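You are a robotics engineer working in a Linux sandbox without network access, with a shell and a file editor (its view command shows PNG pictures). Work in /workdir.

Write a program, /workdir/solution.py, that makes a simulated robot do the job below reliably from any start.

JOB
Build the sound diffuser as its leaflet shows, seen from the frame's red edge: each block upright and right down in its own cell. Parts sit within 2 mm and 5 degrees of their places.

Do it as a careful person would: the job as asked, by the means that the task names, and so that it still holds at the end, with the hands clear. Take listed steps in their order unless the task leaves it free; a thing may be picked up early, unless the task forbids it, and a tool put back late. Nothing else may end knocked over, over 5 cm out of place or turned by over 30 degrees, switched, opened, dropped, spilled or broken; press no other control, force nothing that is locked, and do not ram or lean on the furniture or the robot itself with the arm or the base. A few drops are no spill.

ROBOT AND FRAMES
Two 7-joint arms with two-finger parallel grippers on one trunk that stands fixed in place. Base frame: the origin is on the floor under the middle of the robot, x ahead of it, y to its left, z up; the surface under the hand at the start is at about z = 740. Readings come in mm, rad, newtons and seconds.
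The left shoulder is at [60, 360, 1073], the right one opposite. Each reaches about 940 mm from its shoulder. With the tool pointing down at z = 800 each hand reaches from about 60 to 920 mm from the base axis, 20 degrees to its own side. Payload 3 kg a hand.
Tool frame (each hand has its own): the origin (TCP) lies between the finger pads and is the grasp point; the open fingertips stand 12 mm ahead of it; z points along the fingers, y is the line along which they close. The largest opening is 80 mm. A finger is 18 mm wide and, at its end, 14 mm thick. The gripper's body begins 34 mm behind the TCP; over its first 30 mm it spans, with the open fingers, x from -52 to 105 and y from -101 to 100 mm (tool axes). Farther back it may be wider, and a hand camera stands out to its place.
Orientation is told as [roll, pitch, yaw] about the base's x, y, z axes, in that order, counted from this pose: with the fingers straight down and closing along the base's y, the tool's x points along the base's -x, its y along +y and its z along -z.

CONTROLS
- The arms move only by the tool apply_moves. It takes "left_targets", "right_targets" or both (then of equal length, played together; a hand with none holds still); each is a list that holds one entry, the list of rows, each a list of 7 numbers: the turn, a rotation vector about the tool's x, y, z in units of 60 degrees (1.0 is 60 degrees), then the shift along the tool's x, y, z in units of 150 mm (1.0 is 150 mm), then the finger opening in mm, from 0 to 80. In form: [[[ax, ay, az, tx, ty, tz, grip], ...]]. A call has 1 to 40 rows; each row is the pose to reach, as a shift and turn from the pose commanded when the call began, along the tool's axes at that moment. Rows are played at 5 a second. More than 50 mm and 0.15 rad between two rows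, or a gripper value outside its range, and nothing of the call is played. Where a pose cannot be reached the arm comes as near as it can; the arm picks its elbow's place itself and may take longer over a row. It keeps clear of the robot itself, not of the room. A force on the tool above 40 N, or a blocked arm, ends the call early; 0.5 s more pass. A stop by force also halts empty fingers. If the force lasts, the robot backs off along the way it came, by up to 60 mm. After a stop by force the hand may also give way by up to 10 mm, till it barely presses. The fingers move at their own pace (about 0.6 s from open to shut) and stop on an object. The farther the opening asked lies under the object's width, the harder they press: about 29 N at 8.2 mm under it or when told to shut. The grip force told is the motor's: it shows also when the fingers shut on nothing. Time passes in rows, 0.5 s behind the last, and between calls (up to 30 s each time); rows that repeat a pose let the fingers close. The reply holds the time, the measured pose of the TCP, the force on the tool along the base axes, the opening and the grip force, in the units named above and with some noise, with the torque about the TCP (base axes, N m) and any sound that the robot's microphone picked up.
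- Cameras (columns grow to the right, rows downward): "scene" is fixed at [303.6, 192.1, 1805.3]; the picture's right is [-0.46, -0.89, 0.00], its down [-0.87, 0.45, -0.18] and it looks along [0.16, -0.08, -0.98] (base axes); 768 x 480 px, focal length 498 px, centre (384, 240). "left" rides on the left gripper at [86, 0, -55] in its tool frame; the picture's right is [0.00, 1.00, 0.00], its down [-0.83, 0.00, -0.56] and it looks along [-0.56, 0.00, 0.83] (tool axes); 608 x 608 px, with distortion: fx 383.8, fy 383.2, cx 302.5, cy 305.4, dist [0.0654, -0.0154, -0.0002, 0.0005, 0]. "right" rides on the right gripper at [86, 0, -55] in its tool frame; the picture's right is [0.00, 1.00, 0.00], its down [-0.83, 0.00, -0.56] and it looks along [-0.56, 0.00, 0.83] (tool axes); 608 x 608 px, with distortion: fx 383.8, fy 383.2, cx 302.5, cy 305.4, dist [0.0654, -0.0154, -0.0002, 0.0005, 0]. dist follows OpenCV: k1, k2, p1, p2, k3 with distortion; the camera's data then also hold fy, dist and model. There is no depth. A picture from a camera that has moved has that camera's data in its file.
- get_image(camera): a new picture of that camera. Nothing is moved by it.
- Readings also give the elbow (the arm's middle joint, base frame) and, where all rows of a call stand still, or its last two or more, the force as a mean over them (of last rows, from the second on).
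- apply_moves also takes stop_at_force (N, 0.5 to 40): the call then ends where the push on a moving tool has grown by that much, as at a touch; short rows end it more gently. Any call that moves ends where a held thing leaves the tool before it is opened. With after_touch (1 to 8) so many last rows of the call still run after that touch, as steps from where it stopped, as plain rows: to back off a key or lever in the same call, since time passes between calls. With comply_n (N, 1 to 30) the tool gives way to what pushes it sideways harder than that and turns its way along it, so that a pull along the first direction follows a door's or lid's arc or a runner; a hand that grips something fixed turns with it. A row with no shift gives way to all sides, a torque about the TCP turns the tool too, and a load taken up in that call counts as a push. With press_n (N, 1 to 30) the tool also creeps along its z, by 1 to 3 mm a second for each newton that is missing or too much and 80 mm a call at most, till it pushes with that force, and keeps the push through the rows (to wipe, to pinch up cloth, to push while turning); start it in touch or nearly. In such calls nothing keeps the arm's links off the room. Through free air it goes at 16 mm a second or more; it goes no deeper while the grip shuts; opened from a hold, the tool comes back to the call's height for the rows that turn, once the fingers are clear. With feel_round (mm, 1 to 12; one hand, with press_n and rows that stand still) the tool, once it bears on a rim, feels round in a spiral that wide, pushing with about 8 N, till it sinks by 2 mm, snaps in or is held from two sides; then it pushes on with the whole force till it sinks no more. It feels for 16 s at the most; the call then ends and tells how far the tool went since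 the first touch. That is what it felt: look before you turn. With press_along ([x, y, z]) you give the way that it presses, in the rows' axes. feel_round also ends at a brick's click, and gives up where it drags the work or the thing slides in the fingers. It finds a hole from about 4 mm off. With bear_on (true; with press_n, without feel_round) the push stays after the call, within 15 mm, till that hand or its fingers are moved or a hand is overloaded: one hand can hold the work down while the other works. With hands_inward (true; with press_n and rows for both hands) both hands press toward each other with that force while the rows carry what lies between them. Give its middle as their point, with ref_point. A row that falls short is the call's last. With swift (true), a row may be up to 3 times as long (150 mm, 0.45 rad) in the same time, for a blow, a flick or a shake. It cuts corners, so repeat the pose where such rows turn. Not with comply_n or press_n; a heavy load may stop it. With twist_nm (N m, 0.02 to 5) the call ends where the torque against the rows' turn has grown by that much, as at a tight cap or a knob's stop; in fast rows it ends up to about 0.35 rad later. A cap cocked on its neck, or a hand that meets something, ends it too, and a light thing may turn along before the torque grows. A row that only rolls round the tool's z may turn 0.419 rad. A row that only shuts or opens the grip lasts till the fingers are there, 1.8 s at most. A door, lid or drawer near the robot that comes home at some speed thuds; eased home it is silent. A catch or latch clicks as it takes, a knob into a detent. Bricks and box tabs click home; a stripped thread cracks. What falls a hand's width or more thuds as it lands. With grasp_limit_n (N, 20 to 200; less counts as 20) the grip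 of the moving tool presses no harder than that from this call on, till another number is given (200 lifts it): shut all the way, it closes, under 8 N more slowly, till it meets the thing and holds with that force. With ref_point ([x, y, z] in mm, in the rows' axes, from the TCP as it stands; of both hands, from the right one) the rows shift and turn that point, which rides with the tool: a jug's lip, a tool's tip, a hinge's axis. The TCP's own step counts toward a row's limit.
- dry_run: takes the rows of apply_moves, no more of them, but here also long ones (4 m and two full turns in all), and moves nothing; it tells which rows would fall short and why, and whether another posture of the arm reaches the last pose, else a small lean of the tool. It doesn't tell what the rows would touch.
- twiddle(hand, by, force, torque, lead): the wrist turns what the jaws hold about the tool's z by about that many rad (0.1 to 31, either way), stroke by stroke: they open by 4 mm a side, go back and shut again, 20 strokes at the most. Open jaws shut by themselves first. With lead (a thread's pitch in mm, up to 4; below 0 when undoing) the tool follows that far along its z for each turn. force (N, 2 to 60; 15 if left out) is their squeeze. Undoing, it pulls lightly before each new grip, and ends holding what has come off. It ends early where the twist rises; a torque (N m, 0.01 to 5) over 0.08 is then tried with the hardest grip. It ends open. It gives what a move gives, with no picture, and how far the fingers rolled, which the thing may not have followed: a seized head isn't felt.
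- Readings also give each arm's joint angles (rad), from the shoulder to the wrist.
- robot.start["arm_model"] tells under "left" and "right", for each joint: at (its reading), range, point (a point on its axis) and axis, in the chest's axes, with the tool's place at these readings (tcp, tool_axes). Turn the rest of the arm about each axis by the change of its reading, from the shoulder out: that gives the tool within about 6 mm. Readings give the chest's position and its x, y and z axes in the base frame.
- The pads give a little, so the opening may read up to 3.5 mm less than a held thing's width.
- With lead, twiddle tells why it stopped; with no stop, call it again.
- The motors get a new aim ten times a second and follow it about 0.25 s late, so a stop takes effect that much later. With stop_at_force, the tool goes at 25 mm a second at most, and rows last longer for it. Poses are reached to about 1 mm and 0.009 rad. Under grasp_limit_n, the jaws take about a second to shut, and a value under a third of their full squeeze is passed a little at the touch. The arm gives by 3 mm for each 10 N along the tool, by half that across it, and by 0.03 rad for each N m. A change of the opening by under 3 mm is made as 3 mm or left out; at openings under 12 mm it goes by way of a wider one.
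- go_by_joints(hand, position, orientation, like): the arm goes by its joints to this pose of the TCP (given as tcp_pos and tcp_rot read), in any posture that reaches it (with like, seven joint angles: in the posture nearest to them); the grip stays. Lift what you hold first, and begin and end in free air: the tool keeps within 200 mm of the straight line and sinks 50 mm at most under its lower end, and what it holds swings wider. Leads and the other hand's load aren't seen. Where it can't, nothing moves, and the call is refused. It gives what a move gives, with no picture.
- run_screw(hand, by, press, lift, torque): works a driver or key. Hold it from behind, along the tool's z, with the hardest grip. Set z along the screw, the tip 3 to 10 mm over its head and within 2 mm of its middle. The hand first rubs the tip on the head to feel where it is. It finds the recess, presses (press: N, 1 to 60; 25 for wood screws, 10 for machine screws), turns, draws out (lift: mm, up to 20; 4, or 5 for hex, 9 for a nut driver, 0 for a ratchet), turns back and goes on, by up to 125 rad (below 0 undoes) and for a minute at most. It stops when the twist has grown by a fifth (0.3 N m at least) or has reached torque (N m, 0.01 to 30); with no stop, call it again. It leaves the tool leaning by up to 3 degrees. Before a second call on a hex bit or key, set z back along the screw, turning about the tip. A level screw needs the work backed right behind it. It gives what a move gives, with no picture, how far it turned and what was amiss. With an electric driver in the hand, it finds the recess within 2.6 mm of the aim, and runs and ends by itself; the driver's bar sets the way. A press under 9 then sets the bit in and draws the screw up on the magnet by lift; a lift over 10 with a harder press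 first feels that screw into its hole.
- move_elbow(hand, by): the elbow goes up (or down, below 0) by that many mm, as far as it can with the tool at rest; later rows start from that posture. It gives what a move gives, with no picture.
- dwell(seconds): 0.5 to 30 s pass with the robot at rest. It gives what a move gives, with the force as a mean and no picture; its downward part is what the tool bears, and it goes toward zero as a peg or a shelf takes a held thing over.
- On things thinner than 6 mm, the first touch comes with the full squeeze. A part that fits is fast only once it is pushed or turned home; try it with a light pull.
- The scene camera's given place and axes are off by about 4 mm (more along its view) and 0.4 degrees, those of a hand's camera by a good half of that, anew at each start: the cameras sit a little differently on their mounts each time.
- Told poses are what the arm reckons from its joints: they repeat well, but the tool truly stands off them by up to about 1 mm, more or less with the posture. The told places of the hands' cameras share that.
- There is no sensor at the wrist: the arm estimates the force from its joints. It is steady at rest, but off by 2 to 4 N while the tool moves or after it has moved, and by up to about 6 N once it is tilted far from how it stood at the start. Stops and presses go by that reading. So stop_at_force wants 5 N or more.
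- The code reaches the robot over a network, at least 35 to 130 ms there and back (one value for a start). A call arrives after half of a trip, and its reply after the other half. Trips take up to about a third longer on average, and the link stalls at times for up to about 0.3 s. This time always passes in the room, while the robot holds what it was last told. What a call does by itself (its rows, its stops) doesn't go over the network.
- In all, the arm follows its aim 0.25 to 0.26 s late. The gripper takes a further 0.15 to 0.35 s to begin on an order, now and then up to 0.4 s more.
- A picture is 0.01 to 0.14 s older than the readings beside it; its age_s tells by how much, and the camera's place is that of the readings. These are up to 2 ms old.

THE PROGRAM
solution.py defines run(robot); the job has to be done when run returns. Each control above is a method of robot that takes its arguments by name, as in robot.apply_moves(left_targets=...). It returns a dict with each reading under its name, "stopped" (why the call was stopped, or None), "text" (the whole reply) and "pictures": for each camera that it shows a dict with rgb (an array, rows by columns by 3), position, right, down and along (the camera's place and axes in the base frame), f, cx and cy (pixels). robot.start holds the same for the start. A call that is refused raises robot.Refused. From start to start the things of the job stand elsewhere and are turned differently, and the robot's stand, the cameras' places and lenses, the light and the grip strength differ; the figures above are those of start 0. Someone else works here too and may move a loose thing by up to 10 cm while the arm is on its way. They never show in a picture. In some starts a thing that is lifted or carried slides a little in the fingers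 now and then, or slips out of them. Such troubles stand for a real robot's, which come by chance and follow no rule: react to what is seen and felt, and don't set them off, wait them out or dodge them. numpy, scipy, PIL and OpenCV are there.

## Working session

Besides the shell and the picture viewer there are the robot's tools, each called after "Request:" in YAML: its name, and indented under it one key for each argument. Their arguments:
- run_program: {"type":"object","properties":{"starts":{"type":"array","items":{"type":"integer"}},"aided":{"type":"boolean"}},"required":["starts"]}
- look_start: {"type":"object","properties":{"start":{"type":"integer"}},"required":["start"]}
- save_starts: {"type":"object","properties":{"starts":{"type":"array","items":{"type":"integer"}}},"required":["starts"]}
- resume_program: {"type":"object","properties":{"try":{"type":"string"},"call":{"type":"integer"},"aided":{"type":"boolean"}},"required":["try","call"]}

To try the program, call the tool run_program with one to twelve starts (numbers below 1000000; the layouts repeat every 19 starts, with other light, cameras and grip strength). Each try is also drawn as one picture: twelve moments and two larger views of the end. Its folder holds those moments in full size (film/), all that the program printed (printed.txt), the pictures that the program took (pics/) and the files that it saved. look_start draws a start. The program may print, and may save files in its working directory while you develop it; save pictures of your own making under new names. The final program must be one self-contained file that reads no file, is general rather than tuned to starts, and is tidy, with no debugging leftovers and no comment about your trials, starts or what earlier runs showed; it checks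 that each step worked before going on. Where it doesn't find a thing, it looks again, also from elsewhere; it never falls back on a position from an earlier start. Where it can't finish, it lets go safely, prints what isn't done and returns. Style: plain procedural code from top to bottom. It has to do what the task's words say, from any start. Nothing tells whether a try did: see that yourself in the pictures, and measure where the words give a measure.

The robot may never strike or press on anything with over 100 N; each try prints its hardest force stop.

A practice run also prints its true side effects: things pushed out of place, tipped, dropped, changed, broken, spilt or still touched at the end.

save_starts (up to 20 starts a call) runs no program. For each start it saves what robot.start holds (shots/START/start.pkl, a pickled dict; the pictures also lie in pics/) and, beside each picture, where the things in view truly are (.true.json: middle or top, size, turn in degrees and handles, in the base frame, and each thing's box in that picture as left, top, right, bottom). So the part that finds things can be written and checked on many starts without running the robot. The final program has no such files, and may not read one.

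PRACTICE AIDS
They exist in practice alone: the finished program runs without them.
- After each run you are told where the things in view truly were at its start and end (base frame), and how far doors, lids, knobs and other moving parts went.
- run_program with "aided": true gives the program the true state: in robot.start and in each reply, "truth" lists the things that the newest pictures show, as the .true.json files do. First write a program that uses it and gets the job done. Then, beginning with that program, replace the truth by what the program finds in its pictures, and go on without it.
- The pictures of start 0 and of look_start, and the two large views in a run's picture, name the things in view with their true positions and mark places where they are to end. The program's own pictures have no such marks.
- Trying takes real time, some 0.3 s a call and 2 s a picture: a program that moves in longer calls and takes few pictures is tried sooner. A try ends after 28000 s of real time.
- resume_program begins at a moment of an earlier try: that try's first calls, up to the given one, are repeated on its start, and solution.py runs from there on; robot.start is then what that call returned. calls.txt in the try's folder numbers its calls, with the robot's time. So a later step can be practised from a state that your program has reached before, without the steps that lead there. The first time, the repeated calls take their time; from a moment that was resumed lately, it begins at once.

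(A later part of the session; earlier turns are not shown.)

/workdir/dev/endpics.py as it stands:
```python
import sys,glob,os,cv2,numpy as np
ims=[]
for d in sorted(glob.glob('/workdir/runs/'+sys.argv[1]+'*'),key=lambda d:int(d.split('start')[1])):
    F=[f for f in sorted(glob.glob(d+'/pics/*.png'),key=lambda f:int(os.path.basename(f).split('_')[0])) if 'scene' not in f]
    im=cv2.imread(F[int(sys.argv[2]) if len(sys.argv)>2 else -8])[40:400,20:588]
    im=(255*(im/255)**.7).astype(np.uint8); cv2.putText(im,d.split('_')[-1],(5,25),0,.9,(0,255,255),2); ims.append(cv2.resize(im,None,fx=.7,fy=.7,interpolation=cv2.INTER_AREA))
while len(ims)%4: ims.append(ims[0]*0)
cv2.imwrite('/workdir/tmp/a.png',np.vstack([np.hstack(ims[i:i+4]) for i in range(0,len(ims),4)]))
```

View /workdir/tmp/a.png

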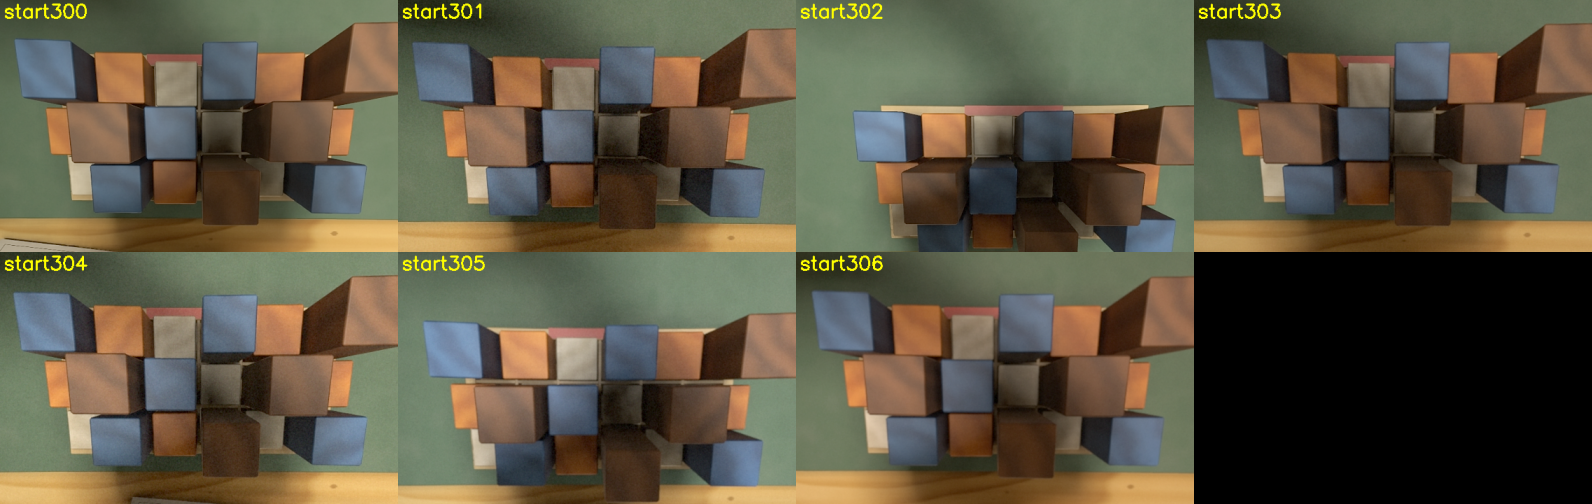

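Request:
run_program:
  starts: [307,308,309,310,311,312,313]

```text
start 307: the program ran to its end; ended at 940 s after 558 calls; force stops 0; side effects: none; picture: runs/042_start307/film.png
truly, at the start (base frame, mm): white diffuser block middle [436.0, 35.0, 768.0], turned -90.0 degrees; white diffuser block middle [436.0, -195.0, 768.0], turned -87.0 degrees; white diffuser block middle [417.0, 202.0, 768.0], turned -30.0 degrees; white diffuser block middle [436.0, -278.0, 768.0], turned -90.0 degrees; orange diffuser block middle [436.0, 118.0, 782.0], turned -87.0 degrees; orange diffuser block middle [436.0, -352.0, 782.0], turned -94.0 degrees; orange diffuser block middle [511.0, 192.0, 782.0], turned -90.0 degrees; orange diffuser block middle [500.0, -269.0, 782.0], turned -66.0 degrees; orange diffuser block middle [511.0, 118.0, 782.0], turned -94.0 degrees; blue diffuser block middle [511.0, -352.0, 796.0], turned -90.0 degrees; blue diffuser block middle [586.0, 192.0, 796.0], turned -87.0 degrees; blue diffuser block middle [586.0, -278.0, 796.0], turned -94.0 degrees; blue diffuser block middle [584.0, 98.0, 796.0], turned 79.0 degrees; blue diffuser block middle [586.0, -352.0, 796.0], turned -87.0 degrees; brown diffuser block middle [661.0, 192.0, 810.0], turned -94.0 degrees; brown diffuser block middle [661.0, -278.0, 810.0], turned -90.0 degrees
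truly, at the end (base frame, mm): white diffuser block middle [616.0, -59.0, 777.0], turned 180.0 degrees; white diffuser block middle [658.0, -16.0, 777.0], turned 90.0 degrees; white diffuser block middle [658.0, -186.0, 777.0], turned 0.0 degrees; orange diffuser block middle [574.0, -16.0, 791.0], turned -180.0 degrees; orange diffuser block middle [616.0, -185.0, 791.0], turned -90.0 degrees; orange diffuser block middle [616.0, 25.0, 791.0], turned 0.0 degrees; blue diffuser block middle [659.0, 25.0, 805.0], turned -90.0 degrees; blue diffuser block middle [574.0, -59.0, 805.0], turned 90.0 degrees; blue diffuser block middle [574.0, -186.0, 805.0], turned -90.0 degrees; brown diffuser block middle [574.0, 25.0, 819.0], turned -91.0 degrees; brown diffuser block middle [659.0, -59.0, 819.0], turned -90.0 degrees; brown diffuser block middle [616.0, -17.0, 819.0], turned -90.0 degrees; folded teal t-shirt middle [565.0, -579.0, 769.0], turned -89.0 degrees; tape tray middle [454.0, 375.0, 765.0], turned -90.0 degrees; folded teal t-shirt middle [582.0, -574.0, 749.0], turned -91.0 degrees; cassette middle [606.0, 425.0, 775.0], turned -177.0 degrees
The diffuser is built.

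start 308: the program ran to its end; ended at 796 s after 447 calls; force stops 0; side effects: none; picture: runs/042_start308/film.png
truly, at the start (base frame, mm): white diffuser block middle [367.0, -87.0, 768.0], turned -8.0 degrees; white diffuser block middle [359.0, -266.0, 768.0], turned -119.0 degrees; white diffuser block middle [362.0, 136.0, 768.0], turned -166.0 degrees; white diffuser block middle [386.0, -378.0, 768.0], turned -90.0 degrees; orange diffuser block middle [386.0, 18.0, 782.0], turned -87.0 degrees; orange diffuser block middle [386.0, -452.0, 782.0], turned -94.0 degrees; orange diffuser block middle [461.0, 92.0, 782.0], turned -90.0 degrees; orange diffuser block middle [461.0, -378.0, 782.0], turned -87.0 degrees; orange diffuser block middle [462.0, 1.0, 782.0], turned -121.0 degrees; blue diffuser block middle [461.0, -452.0, 796.0], turned -90.0 degrees; blue diffuser block middle [536.0, 92.0, 796.0], turned -87.0 degrees; blue diffuser block middle [536.0, -378.0, 796.0], turned -94.0 degrees; blue diffuser block middle [536.0, 18.0, 796.0], turned -90.0 degrees; blue diffuser block middle [536.0, -452.0, 796.0], turned -87.0 degrees; brown diffuser block middle [611.0, 92.0, 810.0], turned -94.0 degrees; brown diffuser block middle [611.0, -378.0, 810.0], turned -90.0 degrees
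truly, at the end (base frame, mm): white diffuser block middle [566.0, -159.0, 777.0], turned -90.0 degrees; white diffuser block middle [524.0, -201.0, 777.0], turned -90.0 degrees; white diffuser block middle [609.0, -117.0, 777.0], turned -90.0 degrees; white diffuser block middle [608.0, -286.0, 777.0], turned -180.0 degrees; orange diffuser block middle [525.0, -117.0, 791.0], turned -90.0 degrees; orange diffuser block middle [566.0, -286.0, 791.0], turned 180.0 degrees; orange diffuser block middle [567.0, -74.0, 791.0], turned 0.0 degrees; orange diffuser block middle [525.0, -243.0, 791.0], turned -90.0 degrees; blue diffuser block middle [609.0, -244.0, 805.0], turned -90.0 degrees; blue diffuser block middle [609.0, -75.0, 805.0], turned -90.0 degrees; blue diffuser block middle [567.0, -202.0, 805.0], turned -90.0 degrees; blue diffuser block middle [525.0, -159.0, 805.0], turned -90.0 degrees; blue diffuser block middle [524.0, -286.0, 805.0], turned -90.0 degrees; brown diffuser block middle [524.0, -75.0, 819.0], turned -90.0 degrees; brown diffuser block middle [609.0, -159.0, 819.0], turned -90.0 degrees; brown diffuser block middle [567.0, -116.0, 819.0], turned -90.0 degrees
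The diffuser is built.

start 309: the program ran to its end; ended at 772 s after 436 calls; force stops 0; side effects: none; picture: runs/042_start309/film.png
truly, at the start (base frame, mm): white diffuser block middle [392.0, -123.0, 768.0], turned -65.0 degrees; white diffuser block middle [410.0, -239.0, 768.0], turned -128.0 degrees; white diffuser block middle [386.0, 92.0, 768.0], turned -93.0 degrees; white diffuser block middle [393.0, -352.0, 768.0], turned 48.0 degrees; orange diffuser block middle [386.0, 18.0, 782.0], turned -87.0 degrees; orange diffuser block middle [386.0, -452.0, 782.0], turned -93.0 degrees; orange diffuser block middle [461.0, 92.0, 782.0], turned -90.0 degrees; orange diffuser block middle [459.0, -356.0, 782.0], turned 75.0 degrees; orange diffuser block middle [461.0, 18.0, 782.0], turned -94.0 degrees; blue diffuser block middle [461.0, -452.0, 796.0], turned -90.0 degrees; blue diffuser block middle [536.0, 92.0, 796.0], turned -87.0 degrees; blue diffuser block middle [536.0, -378.0, 796.0], turned -94.0 degrees; blue diffuser block middle [536.0, 18.0, 796.0], turned -90.0 degrees; blue diffuser block middle [536.0, -452.0, 796.0], turned -87.0 degrees; brown diffuser block middle [611.0, 92.0, 810.0], turned -94.0 degrees; brown diffuser block middle [611.0, -378.0, 810.0], turned -90.0 degrees
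truly, at the end (base frame, mm): white diffuser block middle [566.0, -158.0, 777.0], turned -90.0 degrees; white diffuser block middle [609.0, -117.0, 777.0], turned -90.0 degrees; white diffuser block middle [609.0, -286.0, 777.0], turned 0.0 degrees; orange diffuser block middle [567.0, -74.0, 791.0], turned 0.0 degrees; orange diffuser block middle [567.0, -286.0, 791.0], turned -180.0 degrees; orange diffuser block middle [524.0, -116.0, 791.0], turned -90.0 degrees; orange diffuser block middle [524.0, -243.0, 791.0], turned 90.0 degrees; blue diffuser block middle [608.0, -243.0, 805.0], turned -90.0 degrees; blue diffuser block middle [609.0, -74.0, 805.0], turned -90.0 degrees; blue diffuser block middle [525.0, -158.0, 805.0], turned -90.0 degrees; blue diffuser block middle [524.0, -286.0, 805.0], turned -90.0 degrees; brown diffuser block middle [524.0, -74.0, 819.0], turned -91.0 degrees; brown diffuser block middle [609.0, -158.0, 819.0], turned -90.0 degrees; brown diffuser block middle [566.0, -116.0, 819.0], turned -90.0 degrees; brown diffuser block middle [567.0, -243.0, 819.0], turned -90.0 degrees; folded teal t-shirt middle [515.0, -679.0, 769.0], turned -89.0 degrees
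The diffuser is built.

start 310: the program ran to its end; ended at 740 s after 437 calls; force stops 0; side effects: none; picture: runs/042_start310/film.png
truly, at the start (base frame, mm): white diffuser block middle [330.0, -120.0, 768.0], turned -7.0 degrees; white diffuser block middle [317.0, -237.0, 768.0], turned -6.0 degrees; white diffuser block middle [336.0, 92.0, 768.0], turned -93.0 degrees; white diffuser block middle [368.0, -370.0, 768.0], turned 1.0 degrees; orange diffuser block middle [336.0, 18.0, 782.0], turned -87.0 degrees; orange diffuser block middle [336.0, -452.0, 782.0], turned -93.0 degrees; orange diffuser block middle [411.0, 92.0, 782.0], turned -90.0 degrees; orange diffuser block middle [427.0, -373.0, 782.0], turned -165.0 degrees; orange diffuser block middle [411.0, 18.0, 782.0], turned -94.0 degrees; blue diffuser block middle [411.0, -452.0, 796.0], turned -90.0 degrees; blue diffuser block middle [485.0, 118.0, 796.0], turned -70.0 degrees; blue diffuser block middle [486.0, -378.0, 796.0], turned -94.0 degrees; blue diffuser block middle [486.0, 18.0, 796.0], turned -90.0 degrees; blue diffuser block middle [486.0, -452.0, 796.0], turned -87.0 degrees; brown diffuser block middle [561.0, 92.0, 810.0], turned -94.0 degrees; brown diffuser block middle [561.0, -378.0, 810.0], turned -90.0 degrees
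truly, at the end (base frame, mm): white diffuser block middle [517.0, -159.0, 777.0], turned 0.0 degrees; white diffuser block middle [474.0, -201.0, 777.0], turned 0.0 degrees; white diffuser block middle [558.0, -116.0, 777.0], turned -90.0 degrees; white diffuser block middle [559.0, -285.0, 777.0], turned -90.0 degrees; orange diffuser block middle [559.0, -201.0, 791.0], turned -180.0 degrees; orange diffuser block middle [517.0, -286.0, 791.0], turned 180.0 degrees; orange diffuser block middle [517.0, -75.0, 791.0], turned 0.0 degrees; orange diffuser block middle [475.0, -243.0, 791.0], turned 180.0 degrees; orange diffuser block middle [474.0, -117.0, 791.0], turned -90.0 degrees; blue diffuser block middle [475.0, -158.0, 805.0], turned -90.0 degrees; blue diffuser block middle [559.0, -74.0, 805.0], turned -90.0 degrees; blue diffuser block middle [559.0, -243.0, 805.0], turned -90.0 degrees; blue diffuser block middle [517.0, -201.0, 805.0], turned -90.0 degrees; blue diffuser block middle [475.0, -286.0, 805.0], turned -90.0 degrees; brown diffuser block middle [474.0, -74.0, 819.0], turned -91.0 degrees; brown diffuser block middle [559.0, -159.0, 819.0], turned -90.0 degrees
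The diffuser is built.

start 311: the program ran to its end; ended at 700 s after 408 calls; force stops 0; side effects: none; picture: runs/042_start311/film.png
truly, at the start (base frame, mm): white diffuser block middle [386.0, -15.0, 768.0], turned -90.0 degrees; white diffuser block middle [386.0, -245.0, 768.0], turned -87.0 degrees; white diffuser block middle [365.0, 154.0, 768.0], turned -116.0 degrees; white diffuser block middle [386.0, -328.0, 768.0], turned -90.0 degrees; orange diffuser block middle [386.0, 68.0, 782.0], turned -87.0 degrees; orange diffuser block middle [355.0, -412.0, 782.0], turned -127.0 degrees; orange diffuser block middle [461.0, 142.0, 782.0], turned -90.0 degrees; orange diffuser block middle [450.0, -305.0, 782.0], turned -45.0 degrees; orange diffuser block middle [461.0, 68.0, 782.0], turned -94.0 degrees; blue diffuser block middle [461.0, -402.0, 796.0], turned -90.0 degrees; blue diffuser block middle [536.0, 142.0, 796.0], turned -87.0 degrees; blue diffuser block middle [536.0, -328.0, 796.0], turned -94.0 degrees; blue diffuser block middle [533.0, 51.0, 796.0], turned 83.0 degrees; blue diffuser block middle [536.0, -402.0, 796.0], turned -87.0 degrees; brown diffuser block middle [611.0, 142.0, 810.0], turned -94.0 degrees; brown diffuser block middle [611.0, -328.0, 810.0], turned -90.0 degrees
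truly, at the end (base frame, mm): white diffuser block middle [566.0, -109.0, 777.0], turned 180.0 degrees; white diffuser block middle [524.0, -151.0, 777.0], turned -89.0 degrees; white diffuser block middle [609.0, -66.0, 777.0], turned 0.0 degrees; white diffuser block middle [609.0, -235.0, 777.0], turned -180.0 degrees; orange diffuser block middle [609.0, -150.0, 791.0], turned -90.0 degrees; orange diffuser block middle [567.0, -235.0, 791.0], turned -180.0 degrees; orange diffuser block middle [567.0, -24.0, 791.0], turned 0.0 degrees; orange diffuser block middle [525.0, -193.0, 791.0], turned 0.0 degrees; orange diffuser block middle [525.0, -67.0, 791.0], turned -90.0 degrees; blue diffuser block middle [609.0, -193.0, 805.0], turned -91.0 degrees; blue diffuser block middle [608.0, -24.0, 805.0], turned -90.0 degrees; blue diffuser block middle [566.0, -150.0, 805.0], turned -90.0 degrees; blue diffuser block middle [525.0, -108.0, 805.0], turned 90.0 degrees; blue diffuser block middle [524.0, -236.0, 805.0], turned -90.0 degrees; brown diffuser block middle [525.0, -24.0, 819.0], turned -90.0 degrees; brown diffuser block middle [609.0, -108.0, 819.0], turned -90.0 degrees
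The diffuser is built.

start 312: the program ran to its end; ended at 854 s after 501 calls; force stops 0; side effects: none; picture: runs/042_start312/film.png
truly, at the start (base frame, mm): white diffuser block middle [445.0, -61.0, 768.0], turned -160.0 degrees; white diffuser block middle [428.0, -206.0, 768.0], turned -120.0 degrees; white diffuser block middle [409.0, 176.0, 768.0], turned 16.0 degrees; white diffuser block middle [442.0, -322.0, 768.0], turned 16.0 degrees; orange diffuser block middle [436.0, 68.0, 782.0], turned -87.0 degrees; orange diffuser block middle [436.0, -402.0, 782.0], turned -94.0 degrees; orange diffuser block middle [515.0, 165.0, 782.0], turned 99.0 degrees; orange diffuser block middle [511.0, -328.0, 782.0], turned -87.0 degrees; orange diffuser block middle [511.0, 68.0, 782.0], turned -94.0 degrees; blue diffuser block middle [511.0, -402.0, 796.0], turned -90.0 degrees; blue diffuser block middle [586.0, 142.0, 796.0], turned -87.0 degrees; blue diffuser block middle [586.0, -328.0, 796.0], turned -94.0 degrees; blue diffuser block middle [586.0, 68.0, 796.0], turned -90.0 degrees; blue diffuser block middle [586.0, -402.0, 796.0], turned -87.0 degrees; brown diffuser block middle [661.0, 142.0, 810.0], turned -94.0 degrees; brown diffuser block middle [655.0, -316.0, 810.0], turned -64.0 degrees
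truly, at the end (base frame, mm): white diffuser block middle [616.0, -109.0, 777.0], turned 89.0 degrees; white diffuser block middle [575.0, -152.0, 777.0], turned -90.0 degrees; white diffuser block middle [659.0, -66.0, 777.0], turned -90.0 degrees; white diffuser block middle [659.0, -236.0, 777.0], turned 0.0 degrees; orange diffuser block middle [616.0, -236.0, 791.0], turned 180.0 degrees; orange diffuser block middle [616.0, -25.0, 791.0], turned 180.0 degrees; orange diffuser block middle [574.0, -67.0, 791.0], turned -90.0 degrees; orange diffuser block middle [574.0, -193.0, 791.0], turned -90.0 degrees; blue diffuser block middle [659.0, -194.0, 805.0], turned -90.0 degrees; blue diffuser block middle [659.0, -25.0, 805.0], turned -91.0 degrees; blue diffuser block middle [617.0, -151.0, 805.0], turned -90.0 degrees; blue diffuser block middle [575.0, -109.0, 805.0], turned -90.0 degrees; blue diffuser block middle [574.0, -235.0, 805.0], turned -90.0 degrees; brown diffuser block middle [574.0, -25.0, 819.0], turned -91.0 degrees; brown diffuser block middle [659.0, -108.0, 819.0], turned -90.0 degrees; brown diffuser block middle [617.0, -67.0, 819.0], turned -90.0 degrees
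The diffuser is built.

start 313: the program ran to its end; ended at 738 s after 414 calls; force stops 0; side effects: none; picture: runs/042_start313/film.png
truly, at the start (base frame, mm): white diffuser block middle [489.0, -72.0, 768.0], turned -80.0 degrees; white diffuser block middle [461.0, -262.0, 768.0], turned -58.0 degrees; white diffuser block middle [421.0, 161.0, 763.0], turned 180.0 degrees; white diffuser block middle [486.0, -328.0, 768.0], turned -90.0 degrees; orange diffuser block middle [486.0, 68.0, 782.0], turned -87.0 degrees; orange diffuser block middle [440.0, -415.0, 782.0], turned -26.0 degrees; orange diffuser block middle [561.0, 142.0, 782.0], turned -90.0 degrees; orange diffuser block middle [561.0, -328.0, 782.0], turned -87.0 degrees; orange diffuser block middle [561.0, 68.0, 782.0], turned -94.0 degrees; blue diffuser block middle [561.0, -402.0, 796.0], turned -90.0 degrees; blue diffuser block middle [636.0, 142.0, 796.0], turned -87.0 degrees; blue diffuser block middle [636.0, -328.0, 796.0], turned -94.0 degrees; blue diffuser block middle [636.0, 68.0, 796.0], turned -90.0 degrees; blue diffuser block middle [636.0, -402.0, 796.0], turned -87.0 degrees; brown diffuser block middle [711.0, 142.0, 810.0], turned -94.0 degrees; brown diffuser block middle [711.0, -328.0, 810.0], turned -90.0 degrees
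truly, at the end (base frame, mm): white diffuser block middle [667.0, -109.0, 777.0], turned -90.0 degrees; white diffuser block middle [625.0, -151.0, 777.0], turned 0.0 degrees; white diffuser block middle [708.0, -66.0, 777.0], turned -90.0 degrees; white diffuser block middle [709.0, -236.0, 777.0], turned -179.0 degrees; orange diffuser block middle [625.0, -66.0, 791.0], turned -90.0 degrees; orange diffuser block middle [667.0, -236.0, 791.0], turned -90.0 degrees; orange diffuser block middle [624.0, -193.0, 791.0], turned -90.0 degrees; orange diffuser block middle [667.0, -24.0, 791.0], turned -90.0 degrees; orange diffuser block middle [709.0, -151.0, 791.0], turned -90.0 degrees; blue diffuser block middle [708.0, -194.0, 805.0], turned -90.0 degrees; blue diffuser block middle [709.0, -24.0, 805.0], turned -90.0 degrees; blue diffuser block middle [666.0, -150.0, 805.0], turned -90.0 degrees; blue diffuser block middle [625.0, -109.0, 805.0], turned -90.0 degrees; blue diffuser block middle [624.0, -235.0, 805.0], turned -91.0 degrees; brown diffuser block middle [625.0, -24.0, 819.0], turned -90.0 degrees; brown diffuser block middle [708.0, -108.0, 819.0], turned -90.0 degrees
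The diffuser is built.
```

```bash
cd /workdir; python3 dev/endpics.py 042; awk '{print $4}' runs/042_start307/calls.txt | sort | uniq -c; awk 'NF>4' runs/042_start307/calls.txt | head; awk 'NF>4' runs/040_start93/calls.txt | head -3
```

```text
    331 apply_moves
     24 dry_run
     18 dwell
    176 get_image
      9 move_elbow
```

View /workdir/tmp/a.png

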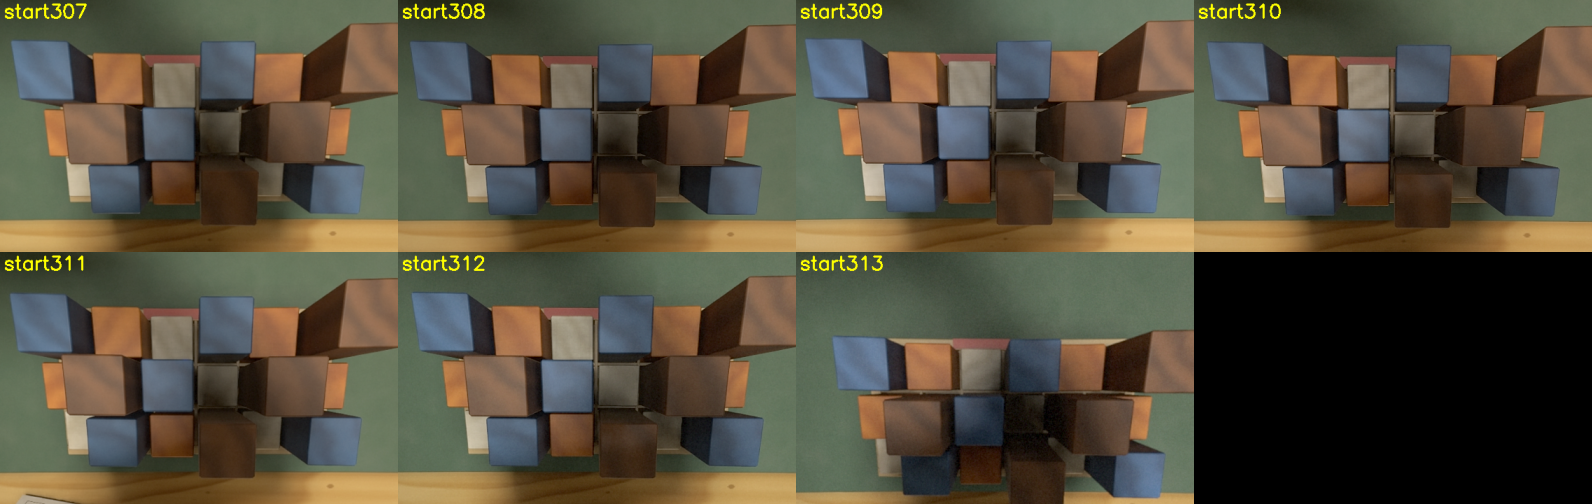

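Request:
run_program:
  starts: [314,315,316,317,318]

```text
start 314: the program ran to its end; ended at 713 s after 408 calls; force stops 0; side effects: none; picture: runs/043_start314/film.png
truly, at the start (base frame, mm): white diffuser block middle [315.0, 67.0, 768.0], turned -51.0 degrees; white diffuser block middle [336.0, -145.0, 768.0], turned -87.0 degrees; white diffuser block middle [311.0, 282.0, 768.0], turned -57.0 degrees; white diffuser block middle [336.0, -228.0, 768.0], turned -90.0 degrees; orange diffuser block middle [336.0, 168.0, 782.0], turned -87.0 degrees; orange diffuser block middle [336.0, -302.0, 782.0], turned -93.0 degrees; orange diffuser block middle [411.0, 242.0, 782.0], turned -90.0 degrees; orange diffuser block middle [411.0, -228.0, 782.0], turned -87.0 degrees; orange diffuser block middle [411.0, 168.0, 782.0], turned -94.0 degrees; blue diffuser block middle [486.0, 242.0, 796.0], turned -87.0 degrees; blue diffuser block middle [486.0, -228.0, 796.0], turned -94.0 degrees; blue diffuser block middle [486.0, 168.0, 796.0], turned -90.0 degrees; blue diffuser block middle [486.0, -302.0, 796.0], turned -87.0 degrees; brown diffuser block middle [561.0, 242.0, 810.0], turned -94.0 degrees; brown diffuser block middle [561.0, -228.0, 810.0], turned -90.0 degrees; brown diffuser block middle [561.0, 168.0, 810.0], turned -87.0 degrees
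truly, at the end (base frame, mm): white diffuser block middle [516.0, -8.0, 777.0], turned -90.0 degrees; white diffuser block middle [474.0, -51.0, 777.0], turned 0.0 degrees; white diffuser block middle [559.0, 33.0, 777.0], turned -180.0 degrees; white diffuser block middle [559.0, -135.0, 777.0], turned -180.0 degrees; orange diffuser block middle [474.0, 34.0, 791.0], turned -90.0 degrees; orange diffuser block middle [517.0, -136.0, 791.0], turned 180.0 degrees; orange diffuser block middle [516.0, 76.0, 791.0], turned -1.0 degrees; orange diffuser block middle [475.0, -93.0, 791.0], turned -90.0 degrees; orange diffuser block middle [559.0, -51.0, 791.0], turned -90.0 degrees; blue diffuser block middle [474.0, -136.0, 805.0], turned -90.0 degrees; blue diffuser block middle [559.0, 75.0, 805.0], turned -90.0 degrees; blue diffuser block middle [517.0, -50.0, 805.0], turned -90.0 degrees; blue diffuser block middle [475.0, -9.0, 805.0], turned -90.0 degrees; blue diffuser block middle [559.0, -94.0, 805.0], turned -90.0 degrees; brown diffuser block middle [475.0, 76.0, 819.0], turned -90.0 degrees; brown diffuser block middle [559.0, -8.0, 819.0], turned -90.0 degrees
The diffuser is built.

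start 315: the program ran to its end; ended at 960 s after 553 calls; force stops 0; side effects: none; picture: runs/043_start315/film.png
truly, at the start (base frame, mm): white diffuser block middle [456.0, -9.0, 768.0], turned -135.0 degrees; white diffuser block middle [509.0, -190.0, 768.0], turned 2.0 degrees; white diffuser block middle [486.0, 142.0, 768.0], turned -93.0 degrees; white diffuser block middle [486.0, -328.0, 768.0], turned -90.0 degrees; orange diffuser block middle [486.0, 68.0, 782.0], turned -87.0 degrees; orange diffuser block middle [457.0, -405.0, 782.0], turned -1.0 degrees; orange diffuser block middle [561.0, 142.0, 782.0], turned -90.0 degrees; orange diffuser block middle [561.0, -328.0, 782.0], turned -87.0 degrees; orange diffuser block middle [561.0, 68.0, 782.0], turned -94.0 degrees; blue diffuser block middle [561.0, -402.0, 796.0], turned -90.0 degrees; blue diffuser block middle [636.0, 142.0, 796.0], turned -87.0 degrees; blue diffuser block middle [636.0, -328.0, 796.0], turned -94.0 degrees; blue diffuser block middle [636.0, 68.0, 796.0], turned -90.0 degrees; blue diffuser block middle [636.0, -402.0, 796.0], turned -87.0 degrees; brown diffuser block middle [711.0, 142.0, 810.0], turned -94.0 degrees; brown diffuser block middle [711.0, -328.0, 810.0], turned -90.0 degrees
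truly, at the end (base frame, mm): white diffuser block middle [667.0, -109.0, 777.0], turned 180.0 degrees; white diffuser block middle [625.0, -151.0, 777.0], turned 0.0 degrees; white diffuser block middle [709.0, -66.0, 777.0], turned -90.0 degrees; white diffuser block middle [708.0, -235.0, 777.0], turned 180.0 degrees; orange diffuser block middle [624.0, -66.0, 791.0], turned -90.0 degrees; orange diffuser block middle [667.0, -236.0, 791.0], turned -90.0 degrees; orange diffuser block middle [667.0, -24.0, 791.0], turned 0.0 degrees; orange diffuser block middle [624.0, -193.0, 791.0], turned -90.0 degrees; orange diffuser block middle [709.0, -152.0, 791.0], turned 180.0 degrees; blue diffuser block middle [709.0, -194.0, 805.0], turned 90.0 degrees; blue diffuser block middle [709.0, -25.0, 805.0], turned -90.0 degrees; blue diffuser block middle [666.0, -151.0, 805.0], turned -90.0 degrees; blue diffuser block middle [625.0, -109.0, 805.0], turned -90.0 degrees; blue diffuser block middle [625.0, -236.0, 805.0], turned -90.0 degrees; brown diffuser block middle [624.0, -25.0, 819.0], turned -90.0 degrees; brown diffuser block middle [709.0, -109.0, 819.0], turned -90.0 degrees
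The diffuser is built.

start 316: the program ran to its end; ended at 732 s after 441 calls; force stops 0; side effects: none; picture: runs/043_start316/film.png
truly, at the start (base frame, mm): white diffuser block middle [478.0, 54.0, 768.0], turned 11.0 degrees; white diffuser block middle [467.0, -160.0, 768.0], turned -43.0 degrees; white diffuser block middle [459.0, 196.0, 768.0], turned 108.0 degrees; white diffuser block middle [486.0, -278.0, 768.0], turned -90.0 degrees; orange diffuser block middle [486.0, 118.0, 782.0], turned -87.0 degrees; orange diffuser block middle [486.0, -352.0, 782.0], turned -94.0 degrees; orange diffuser block middle [561.0, 192.0, 782.0], turned -90.0 degrees; orange diffuser block middle [561.0, -278.0, 782.0], turned -87.0 degrees; orange diffuser block middle [561.0, 118.0, 782.0], turned -94.0 degrees; blue diffuser block middle [561.0, -352.0, 796.0], turned -90.0 degrees; blue diffuser block middle [636.0, 192.0, 796.0], turned -87.0 degrees; blue diffuser block middle [636.0, -278.0, 796.0], turned -94.0 degrees; blue diffuser block middle [636.0, 118.0, 796.0], turned -90.0 degrees; blue diffuser block middle [636.0, -352.0, 796.0], turned -87.0 degrees; brown diffuser block middle [711.0, 192.0, 810.0], turned -94.0 degrees; brown diffuser block middle [711.0, -278.0, 810.0], turned -90.0 degrees
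truly, at the end (base frame, mm): white diffuser block middle [667.0, -58.0, 777.0], turned -90.0 degrees; white diffuser block middle [624.0, -101.0, 777.0], turned 0.0 degrees; white diffuser block middle [709.0, -16.0, 777.0], turned 90.0 degrees; white diffuser block middle [708.0, -186.0, 777.0], turned -180.0 degrees; orange diffuser block middle [708.0, -101.0, 791.0], turned -90.0 degrees; orange diffuser block middle [625.0, -143.0, 791.0], turned -90.0 degrees; orange diffuser block middle [667.0, 26.0, 791.0], turned 0.0 degrees; orange diffuser block middle [666.0, -186.0, 791.0], turned -90.0 degrees; orange diffuser block middle [624.0, -17.0, 791.0], turned -90.0 degrees; blue diffuser block middle [624.0, -186.0, 805.0], turned -90.0 degrees; blue diffuser block middle [709.0, 25.0, 805.0], turned -90.0 degrees; blue diffuser block middle [666.0, -101.0, 805.0], turned -90.0 degrees; blue diffuser block middle [624.0, -59.0, 805.0], turned -90.0 degrees; blue diffuser block middle [709.0, -143.0, 805.0], turned -90.0 degrees; brown diffuser block middle [625.0, 26.0, 819.0], turned -90.0 degrees; brown diffuser block middle [666.0, -17.0, 819.0], turned -90.0 degrees
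The diffuser is built.

start 317: the program ran to its end; ended at 965 s after 541 calls; force stops 0; side effects: none; picture: runs/043_start317/film.png
truly, at the start (base frame, mm): white diffuser block middle [447.0, -23.0, 768.0], turned -75.0 degrees; white diffuser block middle [450.0, -187.0, 768.0], turned 114.0 degrees; white diffuser block middle [436.0, 142.0, 768.0], turned -93.0 degrees; white diffuser block middle [436.0, -328.0, 768.0], turned -90.0 degrees; orange diffuser block middle [436.0, 68.0, 782.0], turned -87.0 degrees; orange diffuser block middle [436.0, -402.0, 782.0], turned -93.0 degrees; orange diffuser block middle [511.0, 142.0, 782.0], turned -90.0 degrees; orange diffuser block middle [507.0, -295.0, 782.0], turned -97.0 degrees; orange diffuser block middle [511.0, 68.0, 782.0], turned -94.0 degrees; blue diffuser block middle [511.0, -402.0, 796.0], turned -90.0 degrees; blue diffuser block middle [586.0, 142.0, 796.0], turned -87.0 degrees; blue diffuser block middle [586.0, -328.0, 796.0], turned -94.0 degrees; blue diffuser block middle [586.0, 68.0, 796.0], turned -90.0 degrees; blue diffuser block middle [586.0, -402.0, 796.0], turned -87.0 degrees; brown diffuser block middle [661.0, 142.0, 810.0], turned -94.0 degrees; brown diffuser block middle [661.0, -303.0, 810.0], turned 163.0 degrees
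truly, at the end (base frame, mm): white diffuser block middle [616.0, -109.0, 777.0], turned -180.0 degrees; white diffuser block middle [574.0, -151.0, 777.0], turned -180.0 degrees; white diffuser block middle [659.0, -67.0, 777.0], turned -90.0 degrees; white diffuser block middle [659.0, -235.0, 777.0], turned -180.0 degrees; orange diffuser block middle [659.0, -151.0, 791.0], turned -90.0 degrees; orange diffuser block middle [575.0, -193.0, 791.0], turned -90.0 degrees; orange diffuser block middle [616.0, -24.0, 791.0], turned 0.0 degrees; orange diffuser block middle [617.0, -236.0, 791.0], turned -90.0 degrees; orange diffuser block middle [574.0, -66.0, 791.0], turned -90.0 degrees; blue diffuser block middle [659.0, -192.0, 805.0], turned 180.0 degrees; blue diffuser block middle [658.0, -24.0, 805.0], turned -90.0 degrees; blue diffuser block middle [617.0, -151.0, 805.0], turned -90.0 degrees; blue diffuser block middle [575.0, -109.0, 805.0], turned -90.0 degrees; blue diffuser block middle [574.0, -235.0, 805.0], turned -90.0 degrees; brown diffuser block middle [574.0, -24.0, 819.0], turned -91.0 degrees; brown diffuser block middle [743.0, -234.0, 759.0], turned -7.0 degrees
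Not finished: no brown block was found that a hand can take and set in. Cells still to fill, as (row from the red edge, column from the right): [(2, 3)]

start 318: the program ran to its end; ended at 714 s after 420 calls; force stops 0; side effects: none; picture: runs/043_start318/film.png
truly, at the start (base frame, mm): white diffuser block middle [369.0, 3.0, 768.0], turned -41.0 degrees; white diffuser block middle [372.0, -144.0, 768.0], turned -130.0 degrees; white diffuser block middle [365.0, 194.0, 768.0], turned 172.0 degrees; white diffuser block middle [386.0, -278.0, 768.0], turned -90.0 degrees; orange diffuser block middle [386.0, 118.0, 782.0], turned -87.0 degrees; orange diffuser block middle [368.0, -363.0, 782.0], turned -106.0 degrees; orange diffuser block middle [461.0, 192.0, 782.0], turned -90.0 degrees; orange diffuser block middle [461.0, -278.0, 782.0], turned -87.0 degrees; orange diffuser block middle [461.0, 118.0, 782.0], turned -94.0 degrees; blue diffuser block middle [461.0, -352.0, 796.0], turned -90.0 degrees; blue diffuser block middle [536.0, 192.0, 796.0], turned -87.0 degrees; blue diffuser block middle [536.0, -278.0, 796.0], turned -94.0 degrees; blue diffuser block middle [536.0, 118.0, 796.0], turned -90.0 degrees; blue diffuser block middle [536.0, -352.0, 796.0], turned -87.0 degrees; brown diffuser block middle [607.0, 224.0, 810.0], turned -42.0 degrees; brown diffuser block middle [611.0, -278.0, 810.0], turned -90.0 degrees
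truly, at the end (base frame, mm): white diffuser block middle [567.0, -59.0, 777.0], turned -90.0 degrees; white diffuser block middle [524.0, -101.0, 777.0], turned -90.0 degrees; white diffuser block middle [609.0, -17.0, 777.0], turned 180.0 degrees; white diffuser block middle [609.0, -186.0, 777.0], turned 180.0 degrees; orange diffuser block middle [524.0, -17.0, 791.0], turned -90.0 degrees; orange diffuser block middle [566.0, -186.0, 791.0], turned -90.0 degrees; orange diffuser block middle [566.0, 26.0, 791.0], turned 0.0 degrees; orange diffuser block middle [524.0, -143.0, 791.0], turned -90.0 degrees; orange diffuser block middle [609.0, -101.0, 791.0], turned -90.0 degrees; blue diffuser block middle [608.0, -143.0, 805.0], turned -90.0 degrees; blue diffuser block middle [608.0, 26.0, 805.0], turned -91.0 degrees; blue diffuser block middle [567.0, -100.0, 805.0], turned -90.0 degrees; blue diffuser block middle [525.0, -58.0, 805.0], turned -90.0 degrees; blue diffuser block middle [524.0, -185.0, 805.0], turned -90.0 degrees; brown diffuser block middle [524.0, 26.0, 819.0], turned 0.0 degrees; brown diffuser block middle [567.0, -16.0, 819.0], turned -90.0 degrees
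The diffuser is built.
```

View /workdir/runs/043_start317/film.png

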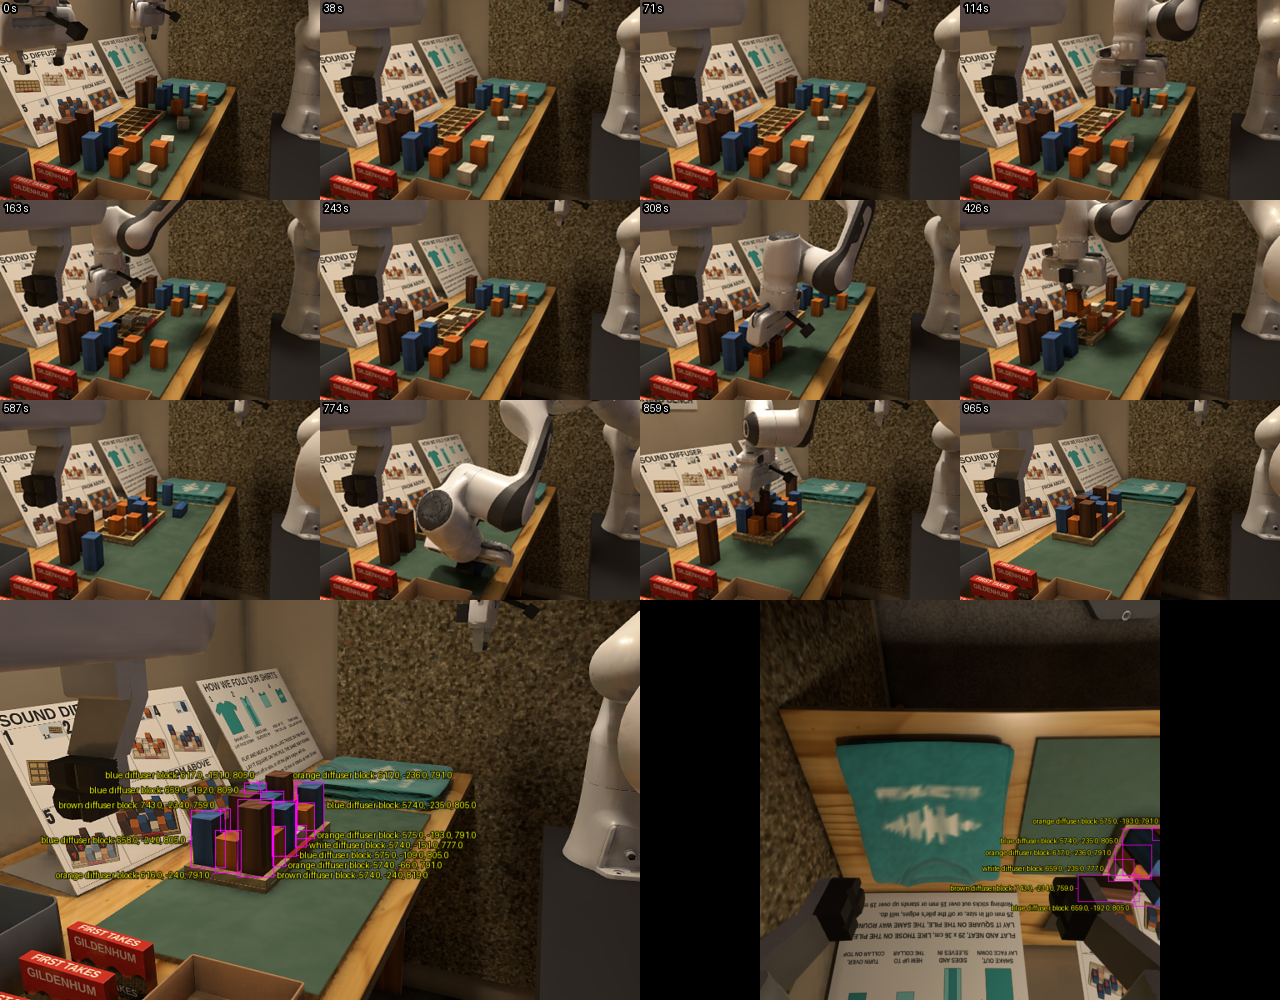

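```bash
cd /workdir; tail -130 runs/043_start317/calls.txt | awk '{printf "%s:%s:%s  ", $1,$2,substr($4,1,5)} END{print ""}'; ls runs/043_start317/pics/*.png | tail -60 | xargs -n1 basename | tr '\n' ' '; cat runs/043_start317/pics/$(ls runs/043_start317/pics | grep json | tail -1)
```

```text
412:727.9:apply  413:727.9:get_i  414:728.7:apply  415:729.5:apply  416:733.2:apply  417:733.2:get_i  418:735.0:apply  419:735.0:get_i  420:736.7:apply  421:736.8:get_i  422:739.3:apply  423:743.8:apply  424:743.8:get_i  425:745.4:apply  426:745.5:get_i  427:747.0:apply  428:747.1:get_i  429:763.2:apply  430:763.3:dry_r  431:767.7:apply  432:767.7:get_i  433:773.7:apply  434:773.8:get_i  435:774.8:apply  436:774.8:get_i  437:776.5:apply  438:785.9:apply  439:785.9:get_i  440:787.3:apply  441:788.9:apply  442:788.9:get_i  443:790.7:apply  444:791.8:apply  445:793.4:apply  446:795.3:move_  447:795.4:get_i  448:796.9:dry_r  449:799.2:apply  450:799.4:get_i  451:803.1:apply  452:803.2:get_i  453:804.9:apply  454:813.3:apply  455:813.3:get_i  456:814.7:apply  457:819.4:apply  458:819.4:get_i  459:820.8:apply  460:822.4:apply  461:823.9:apply  462:826.2:apply  463:827.2:apply  464:828.4:apply  465:828.4:get_i  466:833.7:apply  467:835.1:move_  468:835.1:dry_r  469:839.8:apply  470:841.2:dwell  471:841.2:get_i  472:844.7:apply  473:844.7:get_i  474:846.2:apply  475:851.1:apply  476:851.2:get_i  477:852.6:apply  478:857.2:apply  479:857.4:get_i  480:858.8:apply  481:860.4:apply  482:861.9:apply  483:864.3:apply  484:865.4:apply  485:866.4:apply  486:866.4:get_i  487:868.9:dry_r  488:871.1:apply  489:871.1:get_i  490:874.1:apply  491:874.1:get_i  492:875.5:apply  493:883.2:apply  494:883.3:get_i  495:884.7:apply  496:890.4:apply  497:890.4:get_i  498:891.8:apply  499:893.4:apply  500:894.9:apply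  501:896.5:apply  502:898.9:apply  503:900.0:apply  504:901.2:apply  505:901.2:get_i  506:907.9:apply  507:909.3:dwell  508:909.3:dry_r  509:912.5:apply  510:913.8:dwell  511:913.8:get_i  512:916.8:apply  513:916.8:get_i  514:918.0:apply  515:925.1:apply  516:925.1:get_i  517:926.5:apply  518:931.2:apply  519:931.2:get_i  520:932.6:apply  521:934.2:apply  522:935.8:apply  523:938.2:apply  524:939.4:apply  525:940.5:apply  526:940.6:get_i  527:943.7:apply  528:943.8:get_i  529:945.5:apply  530:945.5:get_i  531:947.3:apply  532:947.3:get_i  533:949.7:apply  534:954.1:apply  535:954.2:get_i  536:955.8:apply  537:955.8:get_i  538:957.5:apply  539:957.6:get_i  540:963.5:apply  541:964.9:dwell  
385_right.png 388_right.png 391_right.png 396_right.png 400_right.png 402_right.png 405_right.png 408_right.png 416_right.png 419_right.png 422_right.png 425_right.png 428_right.png 436_right.png 439_right.png 444_right.png 446_right.png 448_right.png 452_left.png 454_left.png 456_left.png 460_right.png 465_right.png 467_right.png 469_right.png 472_left.png 474_left.png 476_left.png 480_right.png 483_right.png 485_right.png 488_right.png 491_right.png 496_right.png 499_right.png 501_right.png 504_right.png 508_right.png 515_right.png 521_left.png 523_left.png 526_left.png 529_left.png 537_left.png 540_left.png 542_left.png 545_left.png 548_left.png 556_left.png 563_right.png 565_right.png 568_right.png 571_right.png 578_right.png 580_right.png 582_right.png 584_right.png 587_left.png 590_left.png 592_left.png {"position": [516.5, 160.2, 1145.5], "right": [-0.0042, 1.0, -0.0036], "down": [0.9278, 0.0053, 0.3732], "along": [0.3732, -0.0018, -0.9278], "f": 383.8, "cx": 302.5, "cy": 305.4, "fy": 383.2, "dist": [0.0654, -0.0154, -0.0002, 0.0005, 0], "model": "radial", "age_s": 0.02}
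```

```bash
cd /workdir; awk '$2>140 && $2<260 {printf "%s:%s:%s  ", $1,$2,substr($4,1,5)} END{print ""}' runs/043_start317/calls.txt; cat > dev/t49.py <<'E'
import sys,glob,os,cv2,json,numpy as np
d=glob.glob('/workdir/runs/'+sys.argv[1])[0]
F=[f for f in sorted(glob.glob(d+'/pics/*.png'),key=lambda f:int(os.path.basename(f).split('_')[0])) if not os.path.basename(f).startswith('000') and 'scene' not in f]
C=[l.split() for l in open(d+'/calls.txt') if 'get_image' in l]
print(len(F),len(C))
lo,hi=float(sys.argv[2]),float(sys.argv[3]); sc=float(sys.argv[4]) if len(sys.argv)>4 else .5
ims=[]
for f,c in zip(F,C):
    if lo<=float(c[1])<=hi:
        im=cv2.imread(f); im=(255*(im/255)**.7).astype(np.uint8); cv2.putText(im,f'{c[0]} {c[1]}s {os.path.basename(f)[:-4]}',(5,28),0,.9,(0,255,255),2)
        j=json.load(open(f[:-3]+'json')); print(c[0],c[1],os.path.basename(f),j['position'],j['right'])
        ims.append(cv2.resize(im,None,fx=sc,fy=sc,interpolation=cv2.INTER_AREA))
n=int(1600/608/sc)
while len(ims)%n: ims.append(ims[0]*0)
cv2.imwrite('/workdir/tmp/a.png',np.vstack([np.hstack(ims[i:i+n]) for i in range(0,len(ims),n)]))
E
python3 dev/t49.py 043_start317 140 235
```

```text
81:141.9:apply  82:143.5:apply  83:144.8:apply  84:144.9:get_i  85:146.2:dry_r  86:148.7:apply  87:148.7:get_i  88:154.3:apply  89:154.3:get_i  90:156.1:apply  91:162.8:apply  92:162.8:get_i  93:164.2:apply  94:166.9:apply  95:166.9:get_i  96:168.4:apply  97:169.9:apply  98:171.0:apply  99:171.9:apply  100:172.9:apply  101:172.9:get_i  102:174.3:apply  103:175.7:apply  104:176.6:apply  105:177.6:apply  106:177.6:get_i  107:179.0:apply  108:181.3:apply  109:182.3:apply  110:183.6:apply  111:183.7:get_i  112:185.8:dry_r  113:187.9:apply  114:188.0:get_i  115:190.6:apply  116:190.6:get_i  117:191.9:apply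  118:196.0:apply  119:196.8:apply  120:199.6:apply  121:199.6:get_i  122:203.4:apply  123:203.4:get_i  124:205.2:apply  125:205.2:get_i  126:207.8:apply  127:207.8:get_i  128:209.4:apply  129:209.5:get_i  130:211.0:apply  131:211.1:get_i  132:213.4:apply  133:214.6:move_  134:219.1:apply  135:219.1:get_i  136:220.7:apply  137:220.7:get_i  138:222.3:apply  139:222.3:get_i  140:243.0:apply  141:243.1:dry_r  142:245.8:apply  143:245.9:get_i  144:251.5:apply  145:251.5:get_i  146:253.3:apply  147:259.5:apply  148:259.6:get_i  
172 172
84 144.9 104_right.png [525.2, -108.0, 948.6] [-0.0003, 1.0, -0.0006]
87 148.7 107_right.png [352.8, 149.5, 958.9] [0.061, 0.9982, -0.0039]
89 154.3 110_right.png [351.9, 149.4, 839.8] [0.0614, 0.9981, -0.0033]
92 162.8 114_right.png [573.7, -64.8, 916.3] [0.0087, 1.0, -0.0037]
95 166.9 117_right.png [574.1, -64.5, 869.0] [0.0088, 1.0, -0.0034]
101 172.9 124_right.png [573.2, -65.3, 867.3] [0.0001, 1.0, 0.0032]
106 177.6 129_right.png [573.4, -65.5, 866.9] [-0.0, 1.0, 0.0033]
111 183.7 135_right.png [573.0, -65.3, 958.1] [0.0002, 1.0, 0.0029]
114 188.0 138_right.png [581.2, -275.7, 959.9] [0.2961, 0.9552, 0.002]
116 190.6 140_right.png [580.0, -275.9, 914.4] [0.2877, 0.9577, -0.0057]
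121 199.6 146_right.png [558.6, -255.8, 973.0] [-0.7638, 0.6455, 0.0005]
123 203.4 149_right.png [611.5, -196.2, 991.8] [0.7681, 0.6404, -0.0017]
125 205.2 151_right.png [556.6, -131.7, 972.3] [0.7683, 0.6401, 0.0004]
127 207.8 153_right.png [466.4, -218.7, 1145.8] [0.0051, 1.0, -0.0007]
129 209.5 155_right.png [470.7, -349.1, 1147.2] [0.0022, 1.0, -0.0017]
131 211.1 157_right.png [525.2, -419.0, 1140.2] [0.001, 1.0, 0.0013]
135 219.1 162_left.png [458.2, -43.3, 1152.8] [-0.0009, 1.0, -0.0008]
137 220.7 164_left.png [461.6, 87.0, 1154.1] [0.0005, 1.0, 0.0031]
139 222.3 166_left.png [515.0, 158.0, 1146.1] [0.0024, 1.0, -0.0014]
```

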